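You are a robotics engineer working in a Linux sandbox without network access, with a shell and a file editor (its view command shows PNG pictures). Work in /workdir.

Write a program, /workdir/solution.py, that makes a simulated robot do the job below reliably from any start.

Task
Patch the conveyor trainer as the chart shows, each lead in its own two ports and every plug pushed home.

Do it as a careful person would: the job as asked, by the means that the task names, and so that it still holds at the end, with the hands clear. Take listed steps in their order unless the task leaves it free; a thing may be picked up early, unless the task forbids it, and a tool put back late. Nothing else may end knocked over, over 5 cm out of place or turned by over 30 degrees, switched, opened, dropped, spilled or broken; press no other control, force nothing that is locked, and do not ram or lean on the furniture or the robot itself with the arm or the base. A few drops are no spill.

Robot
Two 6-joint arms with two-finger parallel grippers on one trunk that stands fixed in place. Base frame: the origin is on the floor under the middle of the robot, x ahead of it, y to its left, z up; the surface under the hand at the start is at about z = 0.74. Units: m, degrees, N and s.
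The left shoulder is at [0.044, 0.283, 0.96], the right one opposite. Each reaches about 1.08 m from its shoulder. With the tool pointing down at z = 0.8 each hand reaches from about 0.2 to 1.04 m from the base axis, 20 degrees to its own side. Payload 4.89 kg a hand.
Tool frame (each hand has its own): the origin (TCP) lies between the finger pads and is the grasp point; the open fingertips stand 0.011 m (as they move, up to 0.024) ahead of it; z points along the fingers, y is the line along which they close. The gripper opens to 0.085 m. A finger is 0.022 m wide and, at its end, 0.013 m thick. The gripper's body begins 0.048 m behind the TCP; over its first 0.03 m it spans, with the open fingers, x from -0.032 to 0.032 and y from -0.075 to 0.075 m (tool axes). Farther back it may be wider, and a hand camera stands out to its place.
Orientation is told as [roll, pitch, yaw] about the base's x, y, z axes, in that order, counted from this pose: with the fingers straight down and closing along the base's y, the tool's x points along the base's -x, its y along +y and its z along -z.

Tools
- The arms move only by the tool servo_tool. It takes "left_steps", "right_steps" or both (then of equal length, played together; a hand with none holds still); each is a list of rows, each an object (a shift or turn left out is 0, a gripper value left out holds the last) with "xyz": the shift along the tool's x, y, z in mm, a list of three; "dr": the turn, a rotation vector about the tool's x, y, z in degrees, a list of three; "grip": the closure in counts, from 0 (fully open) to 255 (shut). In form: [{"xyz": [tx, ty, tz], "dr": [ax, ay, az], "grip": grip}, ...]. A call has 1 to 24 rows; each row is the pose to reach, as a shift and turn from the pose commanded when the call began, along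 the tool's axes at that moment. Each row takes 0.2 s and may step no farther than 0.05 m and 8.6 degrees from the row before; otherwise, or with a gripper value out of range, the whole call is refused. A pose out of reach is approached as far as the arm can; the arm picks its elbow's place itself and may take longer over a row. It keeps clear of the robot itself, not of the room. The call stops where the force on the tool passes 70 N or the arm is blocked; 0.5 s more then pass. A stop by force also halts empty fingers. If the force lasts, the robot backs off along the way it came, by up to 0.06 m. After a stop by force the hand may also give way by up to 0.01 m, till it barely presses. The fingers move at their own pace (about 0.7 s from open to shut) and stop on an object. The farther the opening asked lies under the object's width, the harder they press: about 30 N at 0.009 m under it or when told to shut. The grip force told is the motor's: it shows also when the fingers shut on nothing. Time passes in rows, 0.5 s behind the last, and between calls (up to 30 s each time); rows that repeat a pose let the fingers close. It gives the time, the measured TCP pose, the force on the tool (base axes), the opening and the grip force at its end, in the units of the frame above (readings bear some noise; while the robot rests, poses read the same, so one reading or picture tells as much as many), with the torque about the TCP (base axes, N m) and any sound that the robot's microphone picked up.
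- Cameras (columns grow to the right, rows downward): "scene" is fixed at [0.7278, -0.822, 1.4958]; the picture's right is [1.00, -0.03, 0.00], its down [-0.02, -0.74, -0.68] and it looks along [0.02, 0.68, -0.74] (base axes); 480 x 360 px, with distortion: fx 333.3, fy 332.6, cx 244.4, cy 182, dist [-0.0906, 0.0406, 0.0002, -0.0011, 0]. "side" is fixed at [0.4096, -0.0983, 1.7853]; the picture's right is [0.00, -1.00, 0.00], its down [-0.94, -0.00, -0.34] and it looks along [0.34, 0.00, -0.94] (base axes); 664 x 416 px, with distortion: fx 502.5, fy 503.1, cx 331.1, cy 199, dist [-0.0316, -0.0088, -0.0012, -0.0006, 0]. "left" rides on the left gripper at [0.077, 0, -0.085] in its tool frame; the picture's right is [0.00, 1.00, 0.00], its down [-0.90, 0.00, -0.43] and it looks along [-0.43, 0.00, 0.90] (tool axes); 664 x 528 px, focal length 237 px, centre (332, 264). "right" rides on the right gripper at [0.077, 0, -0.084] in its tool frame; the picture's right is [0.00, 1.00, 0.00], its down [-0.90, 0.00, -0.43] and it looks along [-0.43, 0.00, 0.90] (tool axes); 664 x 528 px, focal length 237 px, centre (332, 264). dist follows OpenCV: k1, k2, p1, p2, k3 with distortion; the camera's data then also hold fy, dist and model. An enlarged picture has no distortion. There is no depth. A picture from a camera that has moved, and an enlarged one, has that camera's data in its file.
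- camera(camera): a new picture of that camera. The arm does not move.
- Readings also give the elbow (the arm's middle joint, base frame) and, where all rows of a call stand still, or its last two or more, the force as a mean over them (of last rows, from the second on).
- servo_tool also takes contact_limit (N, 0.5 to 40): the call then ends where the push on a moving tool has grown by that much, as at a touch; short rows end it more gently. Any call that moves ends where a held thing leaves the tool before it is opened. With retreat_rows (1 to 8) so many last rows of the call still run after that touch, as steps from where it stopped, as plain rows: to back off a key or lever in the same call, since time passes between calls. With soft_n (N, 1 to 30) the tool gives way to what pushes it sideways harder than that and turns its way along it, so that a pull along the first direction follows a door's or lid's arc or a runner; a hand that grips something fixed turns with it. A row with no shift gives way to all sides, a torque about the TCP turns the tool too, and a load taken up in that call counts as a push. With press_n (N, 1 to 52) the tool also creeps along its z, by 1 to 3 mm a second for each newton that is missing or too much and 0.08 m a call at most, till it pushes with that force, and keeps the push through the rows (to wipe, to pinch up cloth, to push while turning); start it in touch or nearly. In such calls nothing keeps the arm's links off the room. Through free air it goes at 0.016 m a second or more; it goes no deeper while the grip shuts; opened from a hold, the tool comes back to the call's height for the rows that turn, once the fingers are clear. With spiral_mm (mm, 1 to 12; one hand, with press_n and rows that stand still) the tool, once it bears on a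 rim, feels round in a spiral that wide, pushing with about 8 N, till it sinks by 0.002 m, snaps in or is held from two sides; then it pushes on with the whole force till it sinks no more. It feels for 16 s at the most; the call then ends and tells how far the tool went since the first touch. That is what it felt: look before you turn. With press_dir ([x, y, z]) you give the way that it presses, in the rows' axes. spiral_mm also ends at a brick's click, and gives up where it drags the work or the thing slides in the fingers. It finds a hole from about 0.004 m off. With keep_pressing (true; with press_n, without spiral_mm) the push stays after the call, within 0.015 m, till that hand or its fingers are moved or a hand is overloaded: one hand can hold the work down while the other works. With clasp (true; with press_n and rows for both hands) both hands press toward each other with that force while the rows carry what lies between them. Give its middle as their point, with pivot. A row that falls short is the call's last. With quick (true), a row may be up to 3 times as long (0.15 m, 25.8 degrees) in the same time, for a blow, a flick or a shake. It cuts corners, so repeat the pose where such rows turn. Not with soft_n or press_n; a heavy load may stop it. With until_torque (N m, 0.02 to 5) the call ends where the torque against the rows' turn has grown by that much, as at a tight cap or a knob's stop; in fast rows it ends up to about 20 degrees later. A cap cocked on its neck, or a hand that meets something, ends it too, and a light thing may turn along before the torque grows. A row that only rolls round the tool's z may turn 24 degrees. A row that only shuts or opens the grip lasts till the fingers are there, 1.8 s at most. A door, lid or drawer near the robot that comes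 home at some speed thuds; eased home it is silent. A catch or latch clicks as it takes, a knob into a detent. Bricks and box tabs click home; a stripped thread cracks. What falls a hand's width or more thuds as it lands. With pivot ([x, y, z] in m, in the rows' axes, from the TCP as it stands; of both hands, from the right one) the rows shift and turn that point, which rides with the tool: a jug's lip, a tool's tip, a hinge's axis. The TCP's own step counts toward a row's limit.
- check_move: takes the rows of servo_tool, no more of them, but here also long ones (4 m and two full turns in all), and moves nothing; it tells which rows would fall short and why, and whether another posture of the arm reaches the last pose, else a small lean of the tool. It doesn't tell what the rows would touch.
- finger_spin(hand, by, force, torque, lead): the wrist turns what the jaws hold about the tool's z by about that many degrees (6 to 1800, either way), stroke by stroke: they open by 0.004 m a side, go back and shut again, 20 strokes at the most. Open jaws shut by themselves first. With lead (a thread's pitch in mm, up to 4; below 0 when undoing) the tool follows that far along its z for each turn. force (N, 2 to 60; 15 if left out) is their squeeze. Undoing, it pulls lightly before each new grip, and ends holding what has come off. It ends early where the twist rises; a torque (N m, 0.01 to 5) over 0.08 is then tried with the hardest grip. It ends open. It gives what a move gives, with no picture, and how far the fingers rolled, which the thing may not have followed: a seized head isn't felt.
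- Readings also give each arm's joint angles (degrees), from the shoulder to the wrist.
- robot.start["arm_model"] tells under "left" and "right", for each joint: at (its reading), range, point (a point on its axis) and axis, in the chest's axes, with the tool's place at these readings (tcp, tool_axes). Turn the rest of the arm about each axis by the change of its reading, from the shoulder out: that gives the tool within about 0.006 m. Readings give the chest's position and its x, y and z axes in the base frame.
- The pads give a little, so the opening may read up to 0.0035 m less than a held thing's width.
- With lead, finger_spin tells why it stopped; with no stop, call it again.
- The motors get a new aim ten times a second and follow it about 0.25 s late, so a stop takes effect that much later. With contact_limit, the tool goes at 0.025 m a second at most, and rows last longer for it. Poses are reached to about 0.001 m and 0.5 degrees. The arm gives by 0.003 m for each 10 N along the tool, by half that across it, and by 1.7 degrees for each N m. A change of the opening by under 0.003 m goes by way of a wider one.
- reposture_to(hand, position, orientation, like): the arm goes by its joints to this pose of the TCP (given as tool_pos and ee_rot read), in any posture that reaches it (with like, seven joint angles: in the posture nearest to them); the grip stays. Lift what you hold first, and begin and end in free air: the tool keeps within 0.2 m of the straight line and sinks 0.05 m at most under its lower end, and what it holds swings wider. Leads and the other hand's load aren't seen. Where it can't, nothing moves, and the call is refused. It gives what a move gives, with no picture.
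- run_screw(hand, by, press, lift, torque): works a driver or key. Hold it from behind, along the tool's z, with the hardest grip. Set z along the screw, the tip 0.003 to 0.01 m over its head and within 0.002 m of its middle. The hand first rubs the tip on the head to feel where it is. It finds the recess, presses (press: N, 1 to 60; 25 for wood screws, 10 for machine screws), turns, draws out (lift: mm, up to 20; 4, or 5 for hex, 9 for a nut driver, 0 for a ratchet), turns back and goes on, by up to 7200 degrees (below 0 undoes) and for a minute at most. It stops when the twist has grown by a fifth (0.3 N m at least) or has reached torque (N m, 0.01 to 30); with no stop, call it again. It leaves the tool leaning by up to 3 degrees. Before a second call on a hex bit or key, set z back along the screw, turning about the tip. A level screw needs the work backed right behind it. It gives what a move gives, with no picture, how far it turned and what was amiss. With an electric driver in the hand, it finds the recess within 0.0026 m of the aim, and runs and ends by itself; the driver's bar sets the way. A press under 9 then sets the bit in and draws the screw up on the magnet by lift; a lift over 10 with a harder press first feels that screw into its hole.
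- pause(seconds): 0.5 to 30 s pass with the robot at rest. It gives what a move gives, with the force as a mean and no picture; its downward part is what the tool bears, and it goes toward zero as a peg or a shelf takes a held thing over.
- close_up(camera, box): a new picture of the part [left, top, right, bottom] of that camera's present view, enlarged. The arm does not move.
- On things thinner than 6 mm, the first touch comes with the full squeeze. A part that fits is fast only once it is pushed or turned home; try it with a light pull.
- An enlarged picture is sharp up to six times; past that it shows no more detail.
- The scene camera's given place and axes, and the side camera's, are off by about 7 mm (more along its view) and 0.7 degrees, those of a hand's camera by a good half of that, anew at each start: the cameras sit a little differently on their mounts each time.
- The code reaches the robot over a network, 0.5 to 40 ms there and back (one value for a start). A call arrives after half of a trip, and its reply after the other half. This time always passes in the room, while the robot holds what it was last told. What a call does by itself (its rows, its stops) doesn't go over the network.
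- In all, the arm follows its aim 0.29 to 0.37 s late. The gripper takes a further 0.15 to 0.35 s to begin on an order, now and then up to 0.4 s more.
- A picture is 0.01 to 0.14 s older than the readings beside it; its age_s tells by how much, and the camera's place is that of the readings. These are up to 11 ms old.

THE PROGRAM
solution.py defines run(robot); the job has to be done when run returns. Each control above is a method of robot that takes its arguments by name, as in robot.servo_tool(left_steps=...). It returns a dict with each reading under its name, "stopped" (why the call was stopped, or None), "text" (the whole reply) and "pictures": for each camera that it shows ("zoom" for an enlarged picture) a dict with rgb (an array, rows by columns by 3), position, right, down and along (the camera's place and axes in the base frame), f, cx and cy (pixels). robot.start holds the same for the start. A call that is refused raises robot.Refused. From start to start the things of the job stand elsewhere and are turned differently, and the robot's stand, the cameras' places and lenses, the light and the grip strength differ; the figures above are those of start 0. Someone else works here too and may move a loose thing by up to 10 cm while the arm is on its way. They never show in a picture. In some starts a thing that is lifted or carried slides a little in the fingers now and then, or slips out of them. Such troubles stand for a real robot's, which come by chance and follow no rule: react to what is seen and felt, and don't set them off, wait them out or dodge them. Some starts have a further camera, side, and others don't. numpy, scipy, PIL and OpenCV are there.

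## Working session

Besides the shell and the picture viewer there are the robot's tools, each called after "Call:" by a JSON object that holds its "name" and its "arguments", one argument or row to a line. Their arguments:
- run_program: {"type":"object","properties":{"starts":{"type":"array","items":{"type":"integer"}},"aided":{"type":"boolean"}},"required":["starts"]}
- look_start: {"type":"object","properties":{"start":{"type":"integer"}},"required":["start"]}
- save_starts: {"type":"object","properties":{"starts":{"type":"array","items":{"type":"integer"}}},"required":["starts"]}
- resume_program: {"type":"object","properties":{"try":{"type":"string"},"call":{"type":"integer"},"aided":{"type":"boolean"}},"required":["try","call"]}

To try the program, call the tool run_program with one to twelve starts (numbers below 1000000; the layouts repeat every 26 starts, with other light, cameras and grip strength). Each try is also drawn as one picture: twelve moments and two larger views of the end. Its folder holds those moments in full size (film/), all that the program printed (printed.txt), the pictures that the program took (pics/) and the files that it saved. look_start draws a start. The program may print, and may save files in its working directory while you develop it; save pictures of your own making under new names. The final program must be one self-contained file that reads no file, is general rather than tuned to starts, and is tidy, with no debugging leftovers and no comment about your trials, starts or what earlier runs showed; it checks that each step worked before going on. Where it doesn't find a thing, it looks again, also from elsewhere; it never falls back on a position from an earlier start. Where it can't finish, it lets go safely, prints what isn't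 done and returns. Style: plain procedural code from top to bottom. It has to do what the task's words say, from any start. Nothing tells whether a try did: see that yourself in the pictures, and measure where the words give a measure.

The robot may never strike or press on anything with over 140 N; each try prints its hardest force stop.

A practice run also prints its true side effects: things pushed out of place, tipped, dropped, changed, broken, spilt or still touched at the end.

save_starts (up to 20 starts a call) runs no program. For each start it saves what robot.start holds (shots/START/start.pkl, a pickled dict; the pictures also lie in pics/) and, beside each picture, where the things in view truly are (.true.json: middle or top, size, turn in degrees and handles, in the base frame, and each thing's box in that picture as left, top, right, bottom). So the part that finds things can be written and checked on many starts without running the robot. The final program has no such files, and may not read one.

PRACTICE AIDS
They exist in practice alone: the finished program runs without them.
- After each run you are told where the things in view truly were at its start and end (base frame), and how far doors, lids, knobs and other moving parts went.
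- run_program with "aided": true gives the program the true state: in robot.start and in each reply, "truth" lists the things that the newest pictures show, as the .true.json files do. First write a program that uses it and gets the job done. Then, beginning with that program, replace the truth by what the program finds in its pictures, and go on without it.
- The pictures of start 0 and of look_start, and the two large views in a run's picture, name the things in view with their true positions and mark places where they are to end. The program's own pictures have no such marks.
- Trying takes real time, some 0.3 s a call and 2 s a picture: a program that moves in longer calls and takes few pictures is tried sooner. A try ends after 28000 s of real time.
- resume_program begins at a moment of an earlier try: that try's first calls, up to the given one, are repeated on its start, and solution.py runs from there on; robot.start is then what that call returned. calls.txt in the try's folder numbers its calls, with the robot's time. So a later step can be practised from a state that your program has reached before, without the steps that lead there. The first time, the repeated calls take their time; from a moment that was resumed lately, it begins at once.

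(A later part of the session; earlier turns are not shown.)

```bash
cd /workdir; ls -R runs/003_start0 | head -50; cut -c1-2500 runs/003_start0/printed.txt | grep -v "^\[{'name"| cut -c1-3000 | head -80; cat runs/003_start0/calls.txt
```

```text
runs/003_start0:
calls.txt
film
film.png
pics
printed.txt
solution.py

runs/003_start0/film:
00_0s.png
01_0s.png
02_0s.png
03_0s.png
04_0s.png
05_0s.png
06_3s.png
07_3s.png
08_3s.png
09_3s.png
10_3s.png
11_3s.png

runs/003_start0/pics:
000_left.json
000_left.png
000_right.json
000_right.png
000_scene.json
000_scene.png
000_side.json
000_side.png
001_zoom.json
001_zoom.png
002_zoom.json
002_zoom.png
004_left.json
004_left.png
['stopped', 'text', 't', 'left_tool_pos', 'left_ee_rot', 'left_wrist_force', 'left_moment', 'left_gripper_width', 'left_finger_force', 'left_joint angles', 'left_elbow', 'right_tool_pos', 'right_ee_rot', 'right_wrist_force', 'right_moment', 'right_gripper_width', 'right_finger_force', 'right_joint angles', 'right_elbow', 'chest position', 'chest axes', 'truth', 'pictures', 'arm_model']
{'left': {'at': [6.72, 13.65, 0.0, 89.89, 103.54, 90.0, 6.74], 'range': [[-170.0, 170.0], [-95.0, 112.0], [0.0, 0.0], [2.0, 164.0], [-66.0, 273.0], [-170.0, 170.0], [-175.0, 175.0]], 'point': [[0.06, 0.42, 0.0], [0.0438, 0.2829, 0.0], [0.0438, 0.2829, 0.0], [0.1588, 0.4013, 0.413], [0.5373, 0.3567, 0.3213], [0.5224, 0.2306, 0.3213], [0.6217, 0.2188, 0.2213]], 'axis': [[0.0, 0.0, -1.0], [0.1171, 0.9931, 0.0], [0.0, 0.0, 0.0], [0.1171, 0.9931, 0.0], [-0.1171, -0.9931, 0.0], [0.9931, -0.1171, 0.0001], [-0.0001, 0.0001, 1.0]], 'slides': [False, False, False, False, False, False, False], 'tcp': [0.6217, 0.2188, 0.0792], 'tool_axes': [[-1.0, -0.0004, -0.0001], [-0.0004, 1.0, -0.0001], [0.0001, -0.0001, -1.0]]}, 'right': {'at': [-7.49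, 15.78, 0.0, 80.26, 96.1, 90.13, -7.54], 'range': [[-170.0, 170.0], [-95.0, 112.0], [0.0, 0.0], [2.0, 164.0], [-66.0, 273.0], [-170.0, 170.0], [-175.0, 175.0]], 'point': [[0.06, -0.42, 0.0], [0.078, -0.2832, 0.0], [0.078, -0.2832, 0.0], [0.1755, -0.4281, 0.409], [0.562, -0.479, 0.3678], [0.5786, -0.3531, 0.3678], [0.6778, -0.3664, 0.2679]], 'axis': [[0.0, 0.0, 1.0], [0.1304, 0.9915, 0.0], [0.0, 0.0, 0.0], [0.1304, 0.9915, 0.0], [-0.1304, -0.9915, 0.0], [-0.9915, 0.1304, -0.0011], [0.0008, -0.0024, -1.0]], 'slides': [False, False, False, False, False, False, False], 'tcp': [0.6779, -0.3667, 0.1258], 'tool_axes': [[-1.0, -0.0008, -0.0008], [-0.0008, 1.0, -0.0024], [0.0008, -0.0024, -1.0]]}}
['Refused', 'start']
3.31 times; it has an f, cx and cy of its own
{'position': array([ 0.4096, -0.0983,  1.7853]), 'right': array([ 1.e-04, -1.e+00,  0.e+00]), 'down': array([-9.398e-01, -1.000e-04, -3.417e-01]), 'along': array([ 0.3417,  0.    , -0.9398]), 'f': 1664.5, 'cx': 335.3, 'cy': 378.1, 'age_s': 0.091} (415, 664, 3)
{'position': array([0.5451, 0.2189, 1.1226]), 'right': array([ 6.e-04,  1.e+00, -0.e+00]), 'down': array([ 9.024e-01, -6.000e-04,  4.308e-01]), 'along': array([ 4.308e-01, -3.000e-04, -9.024e-01]), 'f': 1417.6, 'cx': 1148.5, 'cy': 264.0, 'age_s': 0.107} (528, 664, 3)
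t: 2.7
left_tool_pos: [0.8207, 0.2186, 0.9407]
left_ee_rot: [0.0, 0.0, 0.0]
left_wrist_force: [0.2, 0.8, 0.8]
left_moment: [-0.06, 0.0, 0.0]
left_gripper_width: 0.019
left_finger_force: 0.1
left_joint angles: [5.0, 43.7, 0.0, 58.7, 102.3, 90.0, 5.0]
left_elbow: [0.3508, 0.3872, 1.2675]
right_tool_pos: [0.6774, -0.366, 1.0856]
right_ee_rot: [-0.2, -0.1, 0.1]
right_wrist_force: [-0.5, 0.2, 0.0]
right_moment: [0.01, -0.03, 0.02]
right_gripper_width: 0.0854
right_finger_force: 0.0
right_joint angles: [-7.5, 15.8, 0.0, 80.3, 96.1, 90.1, -7.6]
right_elbow: [0.1773, -0.4263, 1.3689]
left joints allow a turn about the tool's z of: [180.0, -170.0]
chest position: [-0.0001, -0.0002, 0.9607]
chest axes: [[1.0, -0.0001, 0.0001], [0.0001, 1.0, 0.0], [-0.0001, 0.0, 1.0]]
['stopped', 'text', 't', 'left_tool_pos', 'left_ee_rot', 'left_wrist_force', 'left_moment', 'left_gripper_width', 'left_finger_force', 'left_joint angles', 'left_elbow', 'right_tool_pos', 'right_ee_rot', 'right_wrist_force', 'right_moment', 'right_gripper_width', 'right_finger_force', 'right_joint angles', 'right_elbow', "left joints allow a turn about the tool's z of", 'chest position', 'chest axes', 'truth', 'pictures'] []
taken
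['stopped', 'text', 'taken', 'truth', 'pictures']
{'stopped': None, 'text': 'left hand would fall short: row 1 (row 1: joint 3 at its end (1 is at the shoulder); short by 0.387 m and 0.0 degrees; no clear posture reaches the last pose from here)', 'left hand would fall short': 'row 1 (row 1: joint 3 at its end (1 is at the shoulder); short by 0.387 m and 0.0 degrees; no clear posture reaches the last pose from here)', 'truth': [{'name': 'yellow lead', 'centre': [0.688, 0.159, 0.743], 'corners': [[0.689, 0.284, 0.746], [0.686, 0.034, 0.746], [0.686, 0.034, 0.746], [0.689, 0.284, 0.746]], 'top_z': 0.746}, {'name': 'yellow plug', 'centre': [0.69, 0.307, 0.746], 'size': [0.012, 0.012, 0.051], 'yaw': 180.0, 'tilt': 90, 'foot_top_z': [0.74, 0.752]}, {'name': 'yellow plug', 'centre': [0.686, 0.01, 0.746], 'size': [0.012, 0.012, 0.051], 'yaw': 180.0, 'tilt': 90, 'foot_top_z': [0.74, 0.752]}, {'name': 'blue lead', 'centre': [0.705, -0.358, 0.743], 'corners': [[0.708, -0.233, 0.746], [0.703, -0.483, 0.746], [0.703, -0.483, 0.746], [0.708, -0.233, 0.746]], 'top_z': 0.746}, {'name': 'blue plug', 'centre': [0.708, -0.21, 0.746], 'size': [0.012, 0.012, 0.051], 'yaw': 179.0, 'tilt': 90, 'foot_top_z': [0.74, 0.752]}, {'name': 'blue plug', 'centre': [0.702, -0.507, 0.746], 'size': [0.012, 0.012, 0.051], 'yaw': 179.0, 'tilt': 90, 'foot_top_z': [0.74, 0.752]}, {'name': 'green lead', 'centre': [0.724, 0.075, 0.743], 'corners': [[0.718, 0.2, 0.746], [0.731, -0.05, 0.746], [0.731, -0.05, 0.746], [0.718, 0.2, 0.746]], 'top_z': 0.746}, {'name': 'green plug', 'centre': [0.717, 0.223, 0.746], 'size': [0.012, 0.012, 0.051], 'yaw': -176.0, 'tilt': 90, 'foot_top_z': [0.74, 0.752]}, {'name': 'green plug', 'centre': [0.732, -0.074, 0.746], 'size': [0.012, 0.012, 0.051], 'yaw': -176.0, 'tilt': 90, 'foot_top_z':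 [0.74, 0.752]}, {'name': 'red lead', 'centre': [0.744, -0.29, 0.743], 'corners': [[0.731, -0.166, 0.746], [0.756, -0.415, 0.746], [0.756, -0.415, 0.746], [0.731, -0.166, 0.746]], 'top_z': 0.746}, {'name': 'red plug', 'centre': [0.729, -0.143, 0.746], 'size': [0.012, 0.012, 0.051], 'yaw': -174.0, 'tilt': 90, 'foot_top_z': [0.74, 0.752]}, {'name': 'red plug', 'centre': [0.758, -0.438, 0.746], 'size': [0.012, 0.012, 0.051], 'yaw': -174.0, 'tilt': 90, 'foot_top_z': [0.74, 0.752]}, {'name': 'white lead', 'centre': [0.821, 0.151, 0.743], 'corners': [[0.779, 0.034, 0.746], [0.779, 0.034, 0.746], [0.864, 0.269, 0.746], [0.864, 0.269, 0.746]], 'top_z': 0.746}, {'name': 'white plug', 'centre': [0.872, 0.291, 0.746], 'size': [0.012, 0.012, 
1 0.1 s close_up
2 0.1 s close_up
3 2.7 s servo_tool
4 2.7 s camera
5 2.7 s check_move
```

View /workdir/runs/003_start0/pics/001_zoom.png

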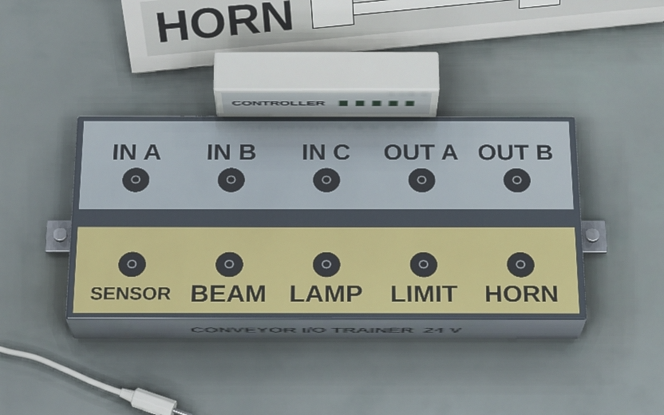

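View /workdir/runs/003_start0/pics/002_zoom.png

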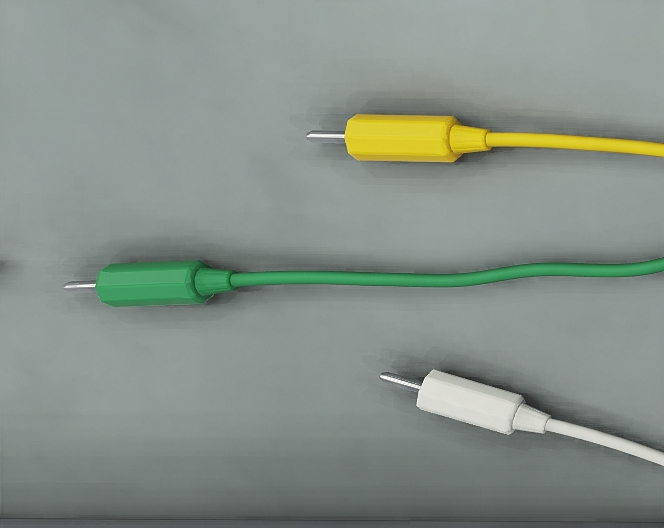

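View /workdir/runs/003_start0/pics/004_left.png

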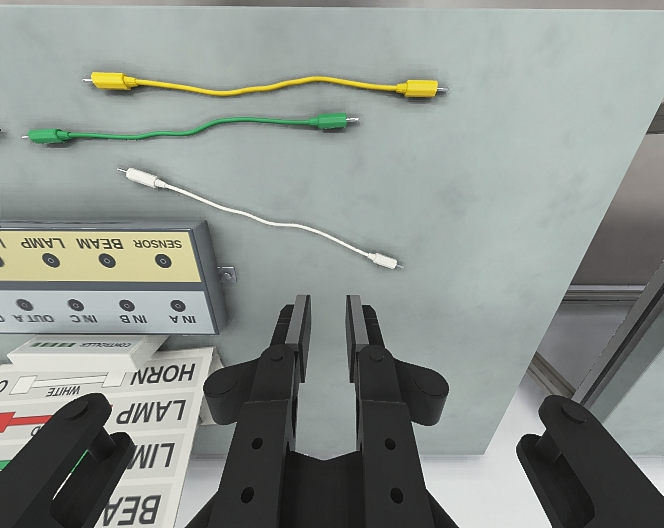

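View /workdir/runs/003_start0/film.png

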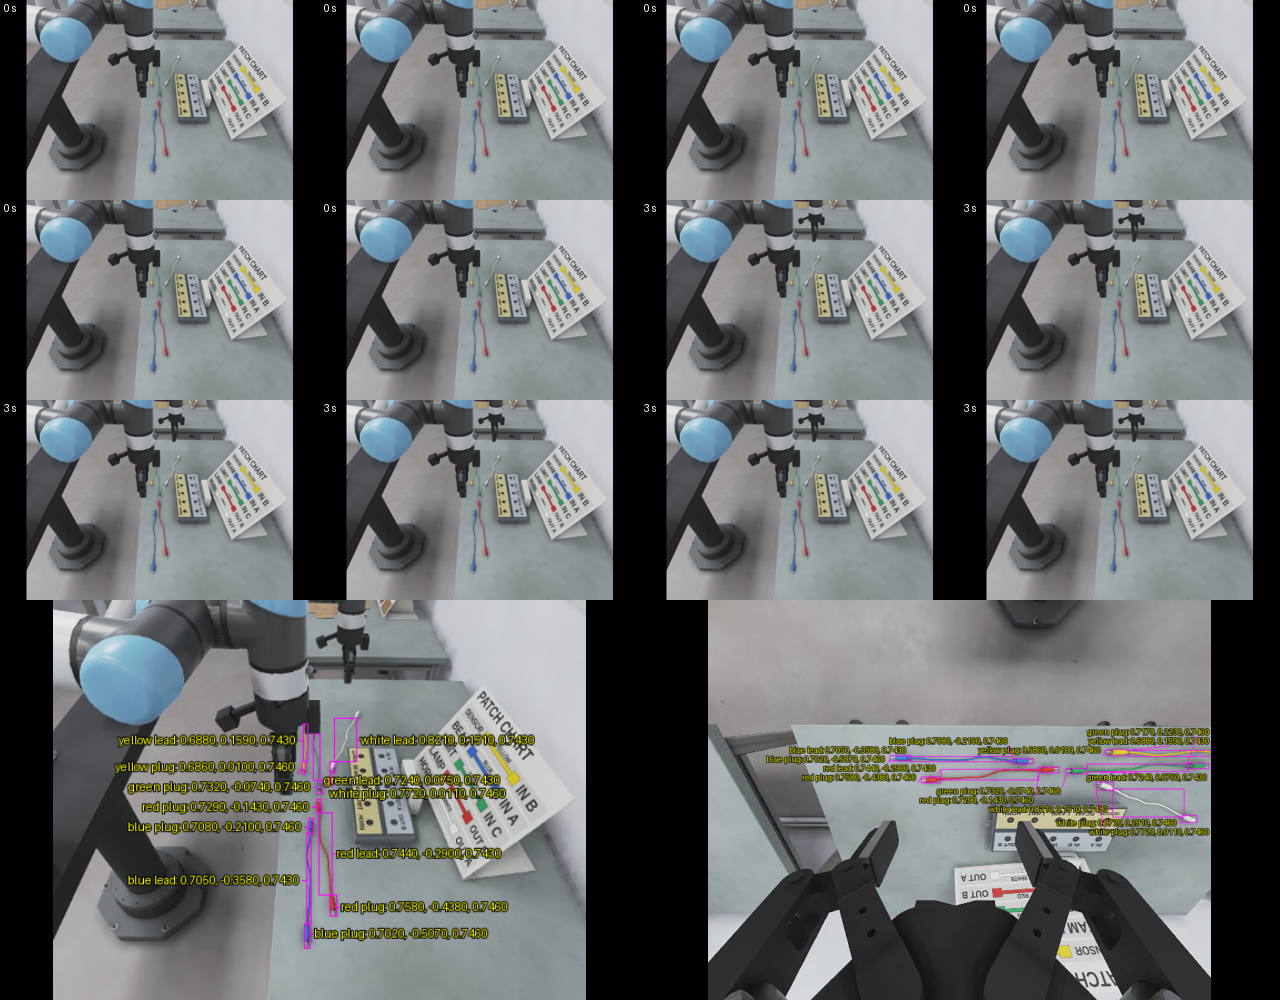

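```bash
cd /workdir; cat > tmp/camrel.py <<'E'
import pickle,numpy as np
from scipy.spatial.transform import Rotation as Ro
np.set_printoptions(precision=2,suppress=True,linewidth=200)
R0=np.diag([-1.,1,-1])
for s in range(0,32,2):
    d=pickle.load(open(f'shots/{s}/start.pkl','rb'))
    out=[]
    for h in('left','right'):
        R=Ro.from_euler('xyz',d[h+'_ee_rot'],degrees=True).as_matrix()@R0
        p=np.array(d[h+'_tool_pos']);c=d['pictures'][h]
        out+= [1000*R.T@(c['position']-p), 100*R.T@c['along'],c['f'],c['cx'],c['cy'],c['rgb'].shape[:2],c.get('dist')]
    print(s,*out)
E
python3 tmp/camrel.py; cat runs/003_start0/pics/004_left.json; cat runs/003_start0/pics/002_zoom.json
```

```text
0 [ 76.25  -0.2  -83.43] [-42.89   0.04  90.33] 237.0 332.0 264.0 (528, 664) None [ 76.    -2.62 -85.2 ] [-43.09  -0.18  90.23] 237.0 332.0 264.0 (528, 664) None
2 [ 79.1   -1.39 -83.8 ] [-43.1   -0.04  90.24] 237.0 332.0 264.0 (528, 664) None [ 77.2   -0.65 -85.2 ] [-43.1    0.12  90.24] 237.0 332.0 264.0 (528, 664) None
4 [ 77.44   0.83 -83.46] [-43.08  -0.04  90.24] 237.0 332.0 264.0 (528, 664) None [ 75.85   1.15 -85.23] [-42.98  -0.05  90.29] 237.0 332.0 264.0 (528, 664) None
6 [ 75.3    0.63 -85.1 ] [-43.09  -0.1   90.24] 237.0 332.0 264.0 (528, 664) None [ 76.9  -1.6 -85.3] [-43.04  -0.05  90.26] 237.0 332.0 264.0 (528, 664) None
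8 [ 77.36  -0.8  -83.14] [-42.93   0.03  90.32] 237.0 332.0 264.0 (528, 664) None [ 76.85  -0.77 -85.33] [-42.8   -0.05  90.37] 237.0 332.0 264.0 (528, 664) None
10 [ 76.9  -0.5 -82.7] [-43.04   0.14  90.27] 237.0 332.0 264.0 (528, 664) None [ 78.3    1.15 -85.3 ] [-43.17   0.26  90.2 ] 237.0 332.0 264.0 (528, 664) None
12 [ 77.9   0.  -84.9] [-42.96   0.17  90.3 ] 237.0 332.0 264.0 (528, 664) None [ 76.5   -0.93 -84.  ] [-43.     0.14  90.29] 237.0 332.0 264.0 (528, 664) None
14 [ 75.44   0.83 -82.37] [-43.17  -0.05  90.2 ] 237.0 332.0 264.0 (528, 664) None [ 76.15  -1.17 -86.03] [-42.93  -0.05  90.32] 237.0 332.0 264.0 (528, 664) None
16 [ 75.4  -0.1 -84.2] [-43.08   0.01  90.24] 237.0 332.0 264.0 (528, 664) None [ 76.3  -0.1 -84.2] [-43.08   0.01  90.24] 237.0 332.0 264.0 (528, 664) None
18 [ 75.15  -0.9  -83.57] [-43.21  -0.03  90.17] 237.0 332.0 264.0 (528, 664) None [ 76.15   0.3  -84.83] [-42.93  -0.02  90.33] 237.0 332.0 264.0 (528, 664) None
20 [ 77.9  -1.2 -82.9] [-43.06  -0.07  90.25] 237.0 332.0 264.0 (528, 664) None [ 77.65   1.05 -84.36] [-43.16  -0.13  90.2 ] 237.0 332.0 264.0 (528, 664) None
22 [ 77.36   1.06 -84.04] [-42.98   0.12  90.3 ] 237.0 332.0 264.0 (528, 664) None [ 76.4    0.15 -84.7 ] [-42.96  -0.21  90.31] 237.0 332.0 264.0 (528, 664) None
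24 [ 75.4   -0.93 -83.6 ] [-43.07  -0.07  90.25] 237.0 332.0 264.0 (528, 664) None [ 76.4   -0.75 -83.2 ] [-43.01   0.23  90.28] 237.0 332.0 264.0 (528, 664) None
26 [ 75.   -0.2 -82.2] [-43.17   0.01  90.2 ] 237.0 332.0 264.0 (528, 664) None [ 76.8   -0.53 -84.5 ] [-42.94   0.24  90.31] 237.0 332.0 264.0 (528, 664) None
28 [ 79.6   -1.65 -84.  ] [-42.99   0.23  90.29] 237.0 332.0 264.0 (528, 664) None [ 76.2   1.7 -84.2] [-43.05   0.07  90.26] 237.0 332.0 264.0 (528, 664) None
30 [ 76.    0.9 -83. ] [-42.99   0.13  90.29] 237.0 332.0 264.0 (528, 664) None [ 76.85   0.3  -85.97] [-43.24  -0.04  90.17] 237.0 332.0 264.0 (528, 664) None
{"position": [0.7447, 0.2185, 1.024], "right": [-0.001, 1.0, -0.0002], "down": [0.9039, 0.0009, 0.4278], "along": [0.4278, 0.0002, -0.9039], "f": 237.0, "cx": 332.0, "cy": 264.0, "age_s": 0.085}{"position": [0.5451, 0.2189, 1.1226], "right": [0.0006, 1.0, -0.0], "down": [0.9024, -0.0006, 0.4308], "along": [0.4308, -0.0003, -0.9024], "f": 1417.6, "cx": 1148.5, "cy": 264.0, "age_s": 0.107}
```

```bash
cd /workdir; mkdir -p dev; cat > dev/base.py <<'E'
import numpy as np, cv2, pickle
from scipy.spatial.transform import Rotation as Ro
np.set_printoptions(precision=4,suppress=True,linewidth=200)
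R0=np.diag([-1.,1,-1])
UP=np.array([0,0,1.])
def unit(v):
    v=np.asarray(v,float); return v/np.linalg.norm(v)
def rv(v): return Ro.from_rotvec(v).as_matrix()
def vr(R): return Ro.from_matrix(R).as_rotvec()
class B: pass
S=B()
def init(robot):
    S.robot=robot; S.r=robot.start; S.truth=robot.start.get('truth'); S.log=[]
def note(r):
    if 'left_tool_pos' in r: S.r=r
    if 'truth' in r: S.truth=r['truth']
    return r
def pose(h):
    return np.array(S.r[h+'_tool_pos']), Ro.from_euler('xyz',S.r[h+'_ee_rot'],degrees=True).as_matrix()@R0
def rows(h,way,step=0.04,turn=7.5,grip=None):
    p0,Ra=pose(h); out=[]; p,R=p0,Ra
    for q,Q in way:
        w=vr(Q@R.T); n=max(1,int(np.ceil(max(np.linalg.norm(q-p)/step,np.degrees(np.linalg.norm(w))/turn))))
        for i in range(1,n+1): out.append((p+(q-p)*i/n, rv(w*i/n)@R))
        p,R=q,Q
    return out
def send(h,poses,grip=None,**kw):
    p0,Ra=pose(h)
    st=[{'xyz':[float(x) for x in 1000*Ra.T@(p-p0)],'dr':[float(x) for x in np.degrees(vr(Ra.T@R))]} for p,R in poses]
    if grip is not None:
        for s in st: s['grip']=int(grip)
    r=note(S.robot.servo_tool(**{h+'_steps':st},**kw))
    if r['stopped']: print('STOP',r['stopped'])
    return r
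def go(h,p,R,grip=None,step=0.04,**kw):
    p=np.array(p,float)
    while True:
        rs=rows(h,[(p,R)],step)
        r=send(h,rs[:20],grip,**kw)
        if len(rs)<=20 or r['stopped']: return r
def grip(h,g):
    return note(S.robot.servo_tool(**{h+'_steps':[{'grip':int(g)}]}))
def show(h,tag=''):
    r=S.r; print(tag,'t',r['t'],h,r[h+'_tool_pos'],r[h+'_ee_rot'],'F',r[h+'_wrist_force'],'M',r[h+'_moment'],'w',r[h+'_gripper_width'],r[h+'_finger_force'],'q',r[h+'_joint angles'])
def pic(c,box=None,tag=None):
    r=S.robot.camera(camera=c) if box is None else S.robot.close_up(camera=c,box=[int(b) for b in box])
    note(r); p=r['pictures'][c if box is None else 'zoom']
    if c in('left','right'): p=dict(p,tool=pose(c),hand=c)
    S.log.append((tag,p)); return p
def save(): pickle.dump(S.log,open('log.pkl','wb'))
def frame(z,x):
    z=unit(z); x=unit(x-z*(np.dot(x,z))); return np.column_stack([x,np.cross(z,x),z])
def yawed(deg): return rv(UP*np.radians(deg))@R0
def proj(c,P):
    d=np.asarray(P)-c['position']; z=d@c['along']
    return np.stack([c['cx']+c['f']*(d@c['right'])/z,c['cy']+c.get('fy',c['f'])*(d@c['down'])/z],-1)
def zoom_at(c,P,k=4,tag=None):
    if c in('left','right'):
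        p,R=pose(c); cam=dict(position=p+R@[0.077,0,-0.0845],right=R@[0,1,0],down=R@[-0.9026,0,-0.4305],along=R@[-0.4305,0,0.9026],f=237,cx=332,cy=264); W,H=664,528
    else:
        cam=S.cams[c]; H,W=cam['rgb'].shape[:2]
    u,v=proj(cam,P); w,hh=W/k,H/k
    l=np.clip(u-w/2,0,W-w); t=np.clip(v-hh/2,0,H-hh)
    return pic(c,[l,t,l+w,t+hh],tag)
def plugs(col): return [t for t in S.truth if t['name']==col+' plug']
E
cat > solution.py <<'E'
import sys; sys.path.insert(0,'/workdir/dev')
from base import *
def run(robot):
    init(robot); S.cams=robot.start['pictures']
    pickle.dump(robot.start['arm_model'],open('arm_model.pkl','wb'))
    go('right',[0.6,-0.5,1.05],R0)
    box=np.array([0.885,-0.09,0.775])
    for yaw,p in [(0,[0.86,-0.09,0.96]),(0,[0.80,0.05,0.92]),(60,[0.86,-0.05,0.93]),(-60,[0.86,-0.12,0.93])]:
        go('left',p,yawed(yaw)); show('left')
        zoom_at('left',box,1.6,'box')
    go('left',[0.7,0.2,0.95],yawed(-90),grip=150)
    pl=max(plugs('yellow'),key=lambda t:t['centre'][1]) if plugs('yellow') else None
    c=np.array([0.69,0.307,0.746]); a=np.array([0.01,1,0]); th=np.radians(40)
    R=frame(a*np.cos(th)-UP*np.sin(th),UP)
    corner=np.array([c[0],c[1],0.7415])+a*0.0
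    p=corner-R@[-0.011,0,0.024]
    go('left',p+UP*0.08,R); show('left'); pic('left'); 
    go('left',p+UP*0.01,R); show('left')
    go('left',p,R,contact_limit=4); show('left'); zoom_at('left',c,3); zoom_at('side',c,5)
    grip('left',255); show('left'); zoom_at('left',c,4); zoom_at('scene',c,4)
    go('left',p+UP*0.05,R); show('left');  zoom_at('left',c+UP*0.05,4)
    R2=rv(np.cross(a,-UP)*np.pi/2)@R
    go('left',[0.70,0.27,0.85],R2); show('left'); zoom_at('left',pose('left')[0]+R2@[0,0,0.02],4)
    go('right',[0.56,0.1,0.86],frame([1,0,-0.9],UP)); show('right'); pic('right'); pic('side')
    go('left',[0.70,0.17,0.82],R2); pic('right'); pic('side')
    go('left',[0.70,0.17,1.08],R2); pic('right'); pic('side');pic('scene')
    print(plugs('yellow'))
    save()
E
```

```text
(no output)
```

Call:
{"name": "run_program", "arguments": {
  "starts": [0]
}}

```text
start 0: the program crashed; ended at 12 s after 10 calls; force stops 0; side effects: none; picture: runs/004_start0/film.png
truly, at the start (base frame, m): yellow lead middle [0.688, 0.159, 0.743]; yellow plug middle [0.69, 0.307, 0.746], turned 180.0 degrees; yellow plug middle [0.686, 0.01, 0.746], turned 180.0 degrees; blue lead middle [0.705, -0.358, 0.743]; blue plug middle [0.708, -0.21, 0.746], turned 179.0 degrees; blue plug middle [0.702, -0.507, 0.746], turned 179.0 degrees; green lead middle [0.724, 0.075, 0.743]; green plug middle [0.717, 0.223, 0.746], turned -176.0 degrees; green plug middle [0.732, -0.074, 0.746], turned -176.0 degrees; red lead middle [0.744, -0.29, 0.743]; red plug middle [0.729, -0.143, 0.746], turned -174.0 degrees; red plug middle [0.758, -0.438, 0.746], turned -174.0 degrees; white lead middle [0.821, 0.151, 0.743]; white plug middle [0.872, 0.291, 0.746], turned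 161.0 degrees; white plug middle [0.772, 0.011, 0.746], turned 161.0 degrees
truly, at the end (base frame, m): yellow lead middle [0.688, 0.159, 0.743]; yellow plug middle [0.69, 0.307, 0.746], turned 180.0 degrees; yellow plug middle [0.686, 0.01, 0.746], turned 180.0 degrees; blue lead middle [0.705, -0.358, 0.743]; blue plug middle [0.708, -0.21, 0.746], turned 179.0 degrees; blue plug middle [0.702, -0.507, 0.746], turned 179.0 degrees; green lead middle [0.724, 0.075, 0.743]; green plug middle [0.717, 0.223, 0.746], turned -176.0 degrees; green plug middle [0.732, -0.074, 0.746], turned -176.0 degrees; red lead middle [0.744, -0.29, 0.743]; red plug middle [0.729, -0.143, 0.746], turned -174.0 degrees; red plug middle [0.758, -0.438, 0.746], turned -174.0 degrees; white lead middle [0.821, 0.151, 0.743]; white plug middle [0.872, 0.291, 0.746], turned 161.0 degrees; white plug middle [0.772, 0.011, 0.746], turned 161.0 degrees
 t 3.9 left [0.8199, -0.0404, 0.9714] [-0.1, -0.2, 0.0] F [0.5, 0.3, 0.0] M [0.03, -0.04, 0.02] w 0.0854 0.1 q [22.5, 71.1, 0.0, 1.7, 73.1, 90.0, 22.5]
 t 5.2 left [0.8015, 0.0501, 0.9206] [-0.1, 0.0, 0.1] F [0.0, -0.3, 0.5] M [-0.01, -0.02, -0.01] w 0.0854 0.1 q [17.2, 51.1, 0.0, 48.4, 99.5, 89.9, 17.2]
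 t 7.0 left [0.8438, -0.0225, 0.9259] [0.1, -0.2, 43.3] F [-0.5, -0.1, 0.2] M [-0.01, -0.01, 0.0] w 0.0854 0.0 q [20.9, 73.7, 0.0, 3.3, 77.1, 90.2, 64.3]
 t 8.1 left [0.8424, -0.0273, 0.9271] [-0.4, -0.3, 36.2] F [-1.4, -0.6, 0.3] M [0.0, 0.03, -0.02] w 0.0854 0.1 q [21.2, 74.1, 0.0, 2.5, 77.0, 90.0, 57.4]
Traceback (most recent call last):
  File "solution.py", line 12, in run
    pl=max(plugs('yellow'),key=lambda t:t['centre'][1]) if plugs('yellow') else None
                                                           ~~~~~^^^^^^^^^^
  File "/workdir/dev/base.py", line 65, in plugs
    def plugs(col): return [t for t in S.truth if t['name']==col+' plug']
                                       ^^^^^^^
TypeError: 'NoneType' object is not iterable
```

```bash
cd /workdir; cp runs/004_start0/arm_model.pkl dev/ 2>/dev/null || find / -name arm_model.pkl 2>/dev/null; ls runs/004_start0 ; cat > dev/kin.py <<'E'
from base import *
import os
AM=pickle.load(open('/workdir/dev/arm_model.pkl','rb'))
CH=np.array([0,0,0.9605])
J=[0,1,3,4,5,6]
def skew(a): return np.array([[0,-a[2],a[1]],[a[2],0,-a[0]],[-a[1],a[0],0]])
ARM={}
for h in AM:
    m=AM[h]; ax=np.array([unit(m['axis'][j]) for j in J])
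    ARM[h]=dict(at=np.radians(m['at'])[J],lo=np.radians(m['range'])[J,0],hi=np.radians(m['range'])[J,1],pt=np.array(m['point'])[J]+CH,ax=ax,K=np.array([skew(a) for a in ax]),tcp=np.array(m['tcp'])+CH,R=np.array(m['tool_axes']).T)
def fk(h,q):
    A=ARM[h]; R=np.eye(3); t=np.zeros(3); P=[];X=[]
    for j in range(6):
        P.append(R@A['pt'][j]+t); X.append(R@A['ax'][j])
        d=q[j]-A['at'][j]; K=A['K'][j]; Q=np.eye(3)+np.sin(d)*K+(1-np.cos(d))*K@K
        t=t+R@(A['pt'][j]-Q@A['pt'][j]); R=R@Q
    return R@A['tcp']+t,R@A['R'],np.array(P),np.array(X)
def ik(h,p,R,q,it=30):
    A=ARM[h]; q=np.array(q,float)
    for _ in range(it):
        t,Q,P,X=fk(h,q); e=np.r_[p-t,0.3*vr(R@Q.T)]
        if np.linalg.norm(e)<3e-4: return q
        Jm=np.vstack([np.cross(X,t-P).T,0.3*X.T])
        d=Jm.T@np.linalg.solve(Jm@Jm.T+1e-4*np.eye(6),e)
        q=np.clip(q+d*min(1,0.4/np.abs(d).max()),A['lo'],A['hi'])
    return None
def jq(h): return np.radians(S.r[h+'_joint angles'])[J]
if __name__=='__main__':
    print(fk('left',np.radians([20.9,73.7,3.3,77.1,90.2,64.3]))[0], fk('left',np.radians([17.2,51.1,48.4,99.5,89.9,17.2]))[0])
    for h in ARM:
      for th in (30,40,60,75):
        print(h,th)
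        for P in ([0.93,0.12],[0.93,0],[0.93,-0.12],[0.93,-0.25],[0.87,0.12],[0.87,-0.1],[0.87,-0.25]):
            s=''
            for az in range(60,301,15):
                l=np.array([np.cos(np.radians(az)),np.sin(np.radians(az)),0]); t=np.radians(th)
                z=-UP*np.cos(t)-l*np.sin(t); R=frame(z,l if th<50 else -l)
                p=np.array([*P,0.82])-z*0.02
                q0=ARM[h]['at'].copy(); q0[5]=0 if th<50 else (2.5 if (az<180) else -2.5)*(1)
                q=ik(h,p,R,q0,60)
                if q is None and th>=50: q0[5]*=-1; q=ik(h,p,R,q0,60)
                s+='   .' if q is None else '%4d'%np.degrees(q[2])
            print('  ',P,s)
E
cd dev; python3 kin.py
```

```text
arm_model.pkl
calls.txt
film
film.png
pics
printed.txt
solution.py
[ 0.8441 -0.0221  0.9261] [0.801  0.0498 0.9206]
left 30
   [0.93, 0.12]    .   .  34  47  55  61  63  64  62  57  50  40  24   .   .   .   .
   [0.93, 0]    .   .  13  34  43  48  50  49  45  38  26   .   .   .   .   .   .
   [0.93, -0.12]    .   .   .   .  14  23  25  21   .   .   .   .   .   .   .   .   .
   [0.93, -0.25]    .   .   .   .   .   .   .   .   .   .   .   .   .   .   .   .   .
   [0.87, 0.12]   26  43  56  65  71  75  77  77  76  72  66  58  48  34   5   .   .
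   [0.87, -0.1]    .   .  27  40  47  51  51  49  44  35  19   .   .   .   .   .   .
   [0.87, -0.25]    .   .   .   .   .   .   .   .   .   .   .   .   .   .   .   .   .
left 40
   [0.93, 0.12]    .   .  38  53  62  68  71  71  68  63  56  44  26   .   .   .   .
   [0.93, 0]    .   .  24  42  52  57  59  58  54  46  33   .   .   .   .   .   .
   [0.93, -0.12]    .   .   .  18  32  38  39  36  26   .   .   .   .   .   .   .   .
   [0.93, -0.25]    .   .   .   .   .   .   .   .   .   .   .   .   .   .   .   .   .
   [0.87, 0.12]   14  42  58  69  77  82  84  84  81  77  70  61  49  30   .   .   .
   [0.87, -0.1]    .   .  36  49  56  59  60  57  52  42  27   .   .   .   .   .   .
   [0.87, -0.25]    .   .   .   .  20  26  24  12   .   .   .   .   .   .   .   .   .
left 60
   [0.93, 0.12]    .   .  41  59  67  73  77   .  74  67  57  45  25   .   .   .   .
   [0.93, 0]    .   .  33  49  58  64  66   .  59  49  35   5   .   .   .   .   .
   [0.93, -0.12]    .   .   .  30  42  48   .  45  35  12   .   .   .   .   .   .   .
   [0.93, -0.25]    .   .   .   .   .   3   .   .   .   .   .   .   .   .   .   .   .
   [0.87, 0.12]    .  36  61  74  81  86  89   .  86  79  71  61  48  16   .   .   .
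   [0.87, -0.1]    .  14  44  55  62  66   .  64  56  45  28   .   .   .   .   .   .
   [0.87, -0.25]    .   .   .  22  35  39   .  28   .   .   .   .   .   .   .   .   .
left 75
   [0.93, 0.12]    .   .  39  56  61  69  73   .   .  61  48  33  19   .   .   .   .
   [0.93, 0]    .   .  33  42  51  59   .   .  54  41  18   .   .   .   .   .   .
   [0.93, -0.12]    .   .   .  14  34  43   .   .  25   .   .   .   .   .   .   .   .
   [0.93, -0.25]    .   .   .   .   .   .   .   .   .   .   .   .   .   .   .   .   .
   [0.87, 0.12]    .  19  59  72  76  82  86   .   .  74  64  53  45   .   .   .   .
   [0.87, -0.1]    .   7  40  48  57  63   .   .  50  34   .   .   .   .   .   .   .
   [0.87, -0.25]    .   .   .   .  27   .   .  18   .   .   .   .   .   .   .   .   .
right 30
   [0.93, 0.12]    .   .   .   .   .   .   .   .   .  21  25  23  14   .   .   .   .
   [0.93, 0]    .   .   .   .   .   .  26  38  45  49  50  48  43  34  13   .   .
   [0.93, -0.12]    .   .   .   .  24  40  50  57  62  64  63  61  55  47  34   .   .
   [0.93, -0.25]    .   .   3  34  47  57  64  69  72  72  71  67  61  53  40  20   .
   [0.87, 0.12]    .   .   .   .   .   .   .  29  39  45  48  47  44  36  22   .   .
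   [0.87, -0.1]    .   .   .  29  44  55  64  70  74  76  76  74  70  63  54  42  23
   [0.87, -0.25]    .  26  42  55  64  72  78  82  85  86  84  81  76  69  60  48  34
right 40
   [0.93, 0.12]    .   .   .   .   .   .   .   .  27  36  39  38  32  17   .   .   .
   [0.93, 0]    .   .   .   .   .   .  33  46  54  58  59  57  52  42  25   .   .
   [0.93, -0.12]    .   .   .   .  26  44  56  63  68  71  71  68  62  53  38   .   .
   [0.93, -0.25]    .   .   .  33  50  61  69  75  78  79  78  74  67  57  41  10   .
   [0.87, 0.12]    .   .   .   .   .   .  17  37  47  54  57  56  53  45  32   .   .
   [0.87, -0.1]    .   .   .  23  45  58  68  75  79  82  82  80  76  68  57  41  10
   [0.87, -0.25]    .   .  37  54  66  75  82  87  90  92  90  87  81  73  61  45  22
right 60
   [0.93, 0.12]    .   .   .   .   .   .   .  12  35  45   .  48  42  31   .   .   .
   [0.93, 0]    .   .   .   .   .   5  35  49  59   .  66  64  58  49  33   .   .
   [0.93, -0.12]    .   .   .   .  25  45  57  67  74   .  77  73  68  59  41   .   .
   [0.93, -0.25]    .   .   .  29  50  62  71  79   .  85  83  79  72  61  39   .   .
   [0.87, 0.12]    .   .   .   .   .   .  20  40  52  60   .  64  59  52  41   4   .
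   [0.87, -0.1]    .   .   .   .  44  59  69  77  84   .  88  85  80  73  60  36   .
   [0.87, -0.25]    .   .  20  51  66  76  84  90   .  96  95  91  86  76  59  33   .
right 75
   [0.93, 0.12]    .   .   .   .   .   .   .   .  25   .   .  43  34  15   .   .   .
   [0.93, 0]    .   .   .   .   .   .  18  41  54   .   .  59  52  42  34   .   .
   [0.93, -0.12]    .   .   .   .  19  33  48  61   .   .  73  69  61  56  40   .   .
   [0.93, -0.25]    .   .   .  23  43  53  65  74   .   .  79  73  67  62  29   .   .
   [0.87, 0.12]    .   .   .   .   .   .   .  27  46   .   .  60  54  44  36   .   .
   [0.87, -0.1]    .   .   .   .  41  50  61  72   .   .  84  81  75  70  60  20   .
   [0.87, -0.25]    .   .   .  47  61  68  78  86   .   .  91  86  82  77  52   .   .
```

```bash
cd /workdir; sed -i "s/^    pickle.dump(robot.start.*$//; s/^    for yaw,p in .*$/    for yaw,p in [(0,[0.80,0.05,0.92]),(60,[0.78,0.0,0.93]),(-60,[0.78,0.03,0.93])]:/" solution.py; cat solution.py | head -14
```

```text
import sys; sys.path.insert(0,'/workdir/dev')
from base import *
def run(robot):
    init(robot); S.cams=robot.start['pictures']

    go('right',[0.6,-0.5,1.05],R0)
    box=np.array([0.885,-0.09,0.775])
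    for yaw,p in [(0,[0.80,0.05,0.92]),(60,[0.78,0.0,0.93]),(-60,[0.78,0.03,0.93])]:
        go('left',p,yawed(yaw)); show('left')
        zoom_at('left',box,1.6,'box')
    go('left',[0.7,0.2,0.95],yawed(-90),grip=150)
    pl=max(plugs('yellow'),key=lambda t:t['centre'][1]) if plugs('yellow') else None
    c=np.array([0.69,0.307,0.746]); a=np.array([0.01,1,0]); th=np.radians(40)
    R=frame(a*np.cos(th)-UP*np.sin(th),UP)
```

Call:
{"name": "run_program", "arguments": {
  "starts": [0],
  "aided": true
}}

```text
start 0: the program ran to its end; ended at 31 s after 32 calls; force stops 0; side effects: io yellow lead a is still touched; picture: runs/005_start0/film.png
truly, at the start (base frame, m): yellow lead middle [0.688, 0.159, 0.743]; yellow plug middle [0.69, 0.307, 0.746], turned 180.0 degrees; yellow plug middle [0.686, 0.01, 0.746], turned 180.0 degrees; blue lead middle [0.705, -0.358, 0.743]; blue plug middle [0.708, -0.21, 0.746], turned 179.0 degrees; blue plug middle [0.702, -0.507, 0.746], turned 179.0 degrees; green lead middle [0.724, 0.075, 0.743]; green plug middle [0.717, 0.223, 0.746], turned -176.0 degrees; green plug middle [0.732, -0.074, 0.746], turned -176.0 degrees; red lead middle [0.744, -0.29, 0.743]; red plug middle [0.729, -0.143, 0.746], turned -174.0 degrees; red plug middle [0.758, -0.438, 0.746], turned -174.0 degrees; white lead middle [0.821, 0.151, 0.743]; white plug middle [0.872, 0.291, 0.746], turned 161.0 degrees; white plug middle [0.772, 0.011, 0.746], turned 161.0 degrees
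truly, at the end (base frame, m): yellow lead middle [0.69, 0.102, 1.023]; yellow plug middle [0.697, 0.149, 1.068], turned -91.0 degrees; yellow plug middle [0.688, 0.077, 0.88], turned -106.0 degrees; blue lead middle [0.705, -0.358, 0.743]; blue plug middle [0.708, -0.21, 0.746], turned 179.0 degrees; blue plug middle [0.702, -0.507, 0.746], turned 179.0 degrees; green lead middle [0.724, 0.075, 0.743]; green plug middle [0.717, 0.223, 0.746], turned -176.0 degrees; green plug middle [0.732, -0.074, 0.746], turned -176.0 degrees; red lead middle [0.744, -0.29, 0.743]; red plug middle [0.729, -0.143, 0.746], turned -174.0 degrees; red plug middle [0.758, -0.438, 0.746], turned -174.0 degrees; white lead middle [0.821, 0.151, 0.743]; white plug middle [0.872, 0.291, 0.746], turned 161.0 degrees; white plug middle [0.772, 0.011, 0.746], turned 161.0 degrees
 t 3.4 left [0.7997, 0.0502, 0.9193] [0.1, 0.0, 0.0] F [-0.4, -0.4, 0.5] M [0.03, 0.0, 0.0] w 0.0854 0.1 q [17.2, 51.0, 0.0, 48.7, 99.5, 90.1, 17.2]
 t 5.8 left [0.78, 0.0008, 0.9319] [-0.1, 0.3, 60.1] F [0.4, 0.4, 0.6] M [0.0, -0.02, 0.02] w 0.0854 0.1 q [20.9, 51.7, 0.0, 45.6, 97.3, 89.7, 81.0]
 t 9.9 left [0.7808, 0.0279, 0.9274] [-0.2, 0.2, -60.2] F [0.5, -0.3, -0.7] M [-0.02, 0.0, 0.02] w 0.0854 0.1 q [19.1, 49.6, 0.0, 49.9, 99.3, 90.0, -41.1]
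 t 13.6 left [0.689, 0.2946, 0.8451] [0.0, 50.1, -90.3] F [-0.5, -0.6, -0.5] M [0.02, -0.02, -0.01] w 0.0352 0.0 q [15.2, 42.2, 0.0, 86.4, 111.6, 137.8, -67.5]
 t 14.6 left [0.6889, 0.2983, 0.7733] [-0.1, 50.2, -91.0] F [0.4, 0.1, 0.0] M [0.02, -0.01, -0.02] w 0.0352 0.1 q [15.1, 48.6, 0.0, 87.5, 119.5, 138.0, -68.3]
 t 15.6 left [0.6907, 0.2951, 0.7669] [-0.2, 50.1, -90.4] F [-0.1, -0.4, 0.6] M [-0.02, 0.02, 0.0] w 0.0352 0.0 q [15.2, 49.6, 0.0, 86.7, 119.1, 137.8, -67.4]
 t 17.0 left [0.6907, 0.2951, 0.7669] [-0.2, 50.0, -90.4] F [-0.4, -0.2, 0.2] M [0.03, -0.01, -0.01] w 0.0119 30.1 q [15.2, 49.6, 0.0, 86.7, 119.1, 137.8, -67.4]
 t 18.0 left [0.6911, 0.2967, 0.8132] [-0.1, 50.0, -91.0] F [0.4, 1.1, -0.3] M [0.03, 0.02, 0.02] w 0.0119 29.7 q [15.2, 44.9, 0.0, 87.2, 115.7, 138.0, -68.3]
 t 21.2 left [0.6998, 0.2675, 0.8513] [0.3, -39.9, -90.8] F [0.2, -0.3, -0.4] M [0.05, -0.02, -0.02] w 0.0119 30.1 q [-12.4, 33.4, 0.0, 97.9, 120.9, 51.3, -106.7]
 t 27.2 right [0.5599, 0.1009, 0.8603] [0.0, 47.9, -180.0] F [0.3, -0.1, -1.2] M [-0.01, -0.03, -0.01] w 0.0854 0.0 q [45.8, 41.9, 0.0, 101.5, 181.1, 122.2, -145.4]
[{'name': 'yellow plug', 'centre': [0.697, 0.149, 1.068], 'size': [0.012, 0.012, 0.051], 'yaw': -91.0, 'tilt': 1, 'foot_top_z': [1.042, 1.093]}, {'name': 'yellow plug', 'centre': [0.688, 0.077, 0.88], 'size': [0.012, 0.012, 0.051], 'yaw': -106.0, 'tilt': 4, 'foot_top_z': [0.854, 0.906]}]
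```

```bash
cd /workdir; cat > dev/m.py <<'E'
import sys,cv2,glob,numpy as np,os
# m.py run [filter/indices...] -> tmp/m.png
run=sys.argv[1]; d=glob.glob(f'/workdir/runs/{run}*')[0]
fs=sorted(glob.glob(d+'/pics/*.png'))
fs=[f for f in fs if not os.path.basename(f).startswith('000')]
a=sys.argv[2:]
cols=3;W,H=560,445
if a and a[0].startswith('c'): cols=int(a[0][1:]); W=1680//cols; H=W*528//664; a=a[1:]
if a:
    keep=[]
    for x in a:
        lo,_,hi=x.partition('-'); keep+=list(range(int(lo),int(hi or lo)+1))
    fs=[f for f in fs if int(os.path.basename(f).split('_')[0]) in keep]
ims=[]
for f in fs:
    im=cv2.imread(f); k=min(W/im.shape[1],H/im.shape[0]); im=cv2.resize(im,None,fx=k,fy=k,interpolation=cv2.INTER_AREA)
    o=np.zeros((H,W,3),np.uint8); o[:im.shape[0],:im.shape[1]]=im[:H,:W]
    cv2.putText(o,os.path.basename(f)[:-4],(4,18),0,0.6,(255,0,255),2); ims.append(o)
while len(ims)%cols: ims.append(np.zeros((H,W,3),np.uint8))
cv2.imwrite('/workdir/tmp/m.png',np.vstack([np.hstack(ims[i:i+cols]) for i in range(0,len(ims),cols)]))
print(len(fs),[os.path.basename(f) for f in fs][:60])
E
python3 dev/m.py 005 c4
```

```text
17 ['003_zoom.png', '006_zoom.png', '008_zoom.png', '012_left.png', '015_zoom.png', '016_zoom.png', '019_zoom.png', '020_zoom.png', '022_zoom.png', '024_zoom.png', '028_right.png', '029_side.png', '031_right.png', '032_side.png', '034_right.png', '035_side.png', '036_scene.png']
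```

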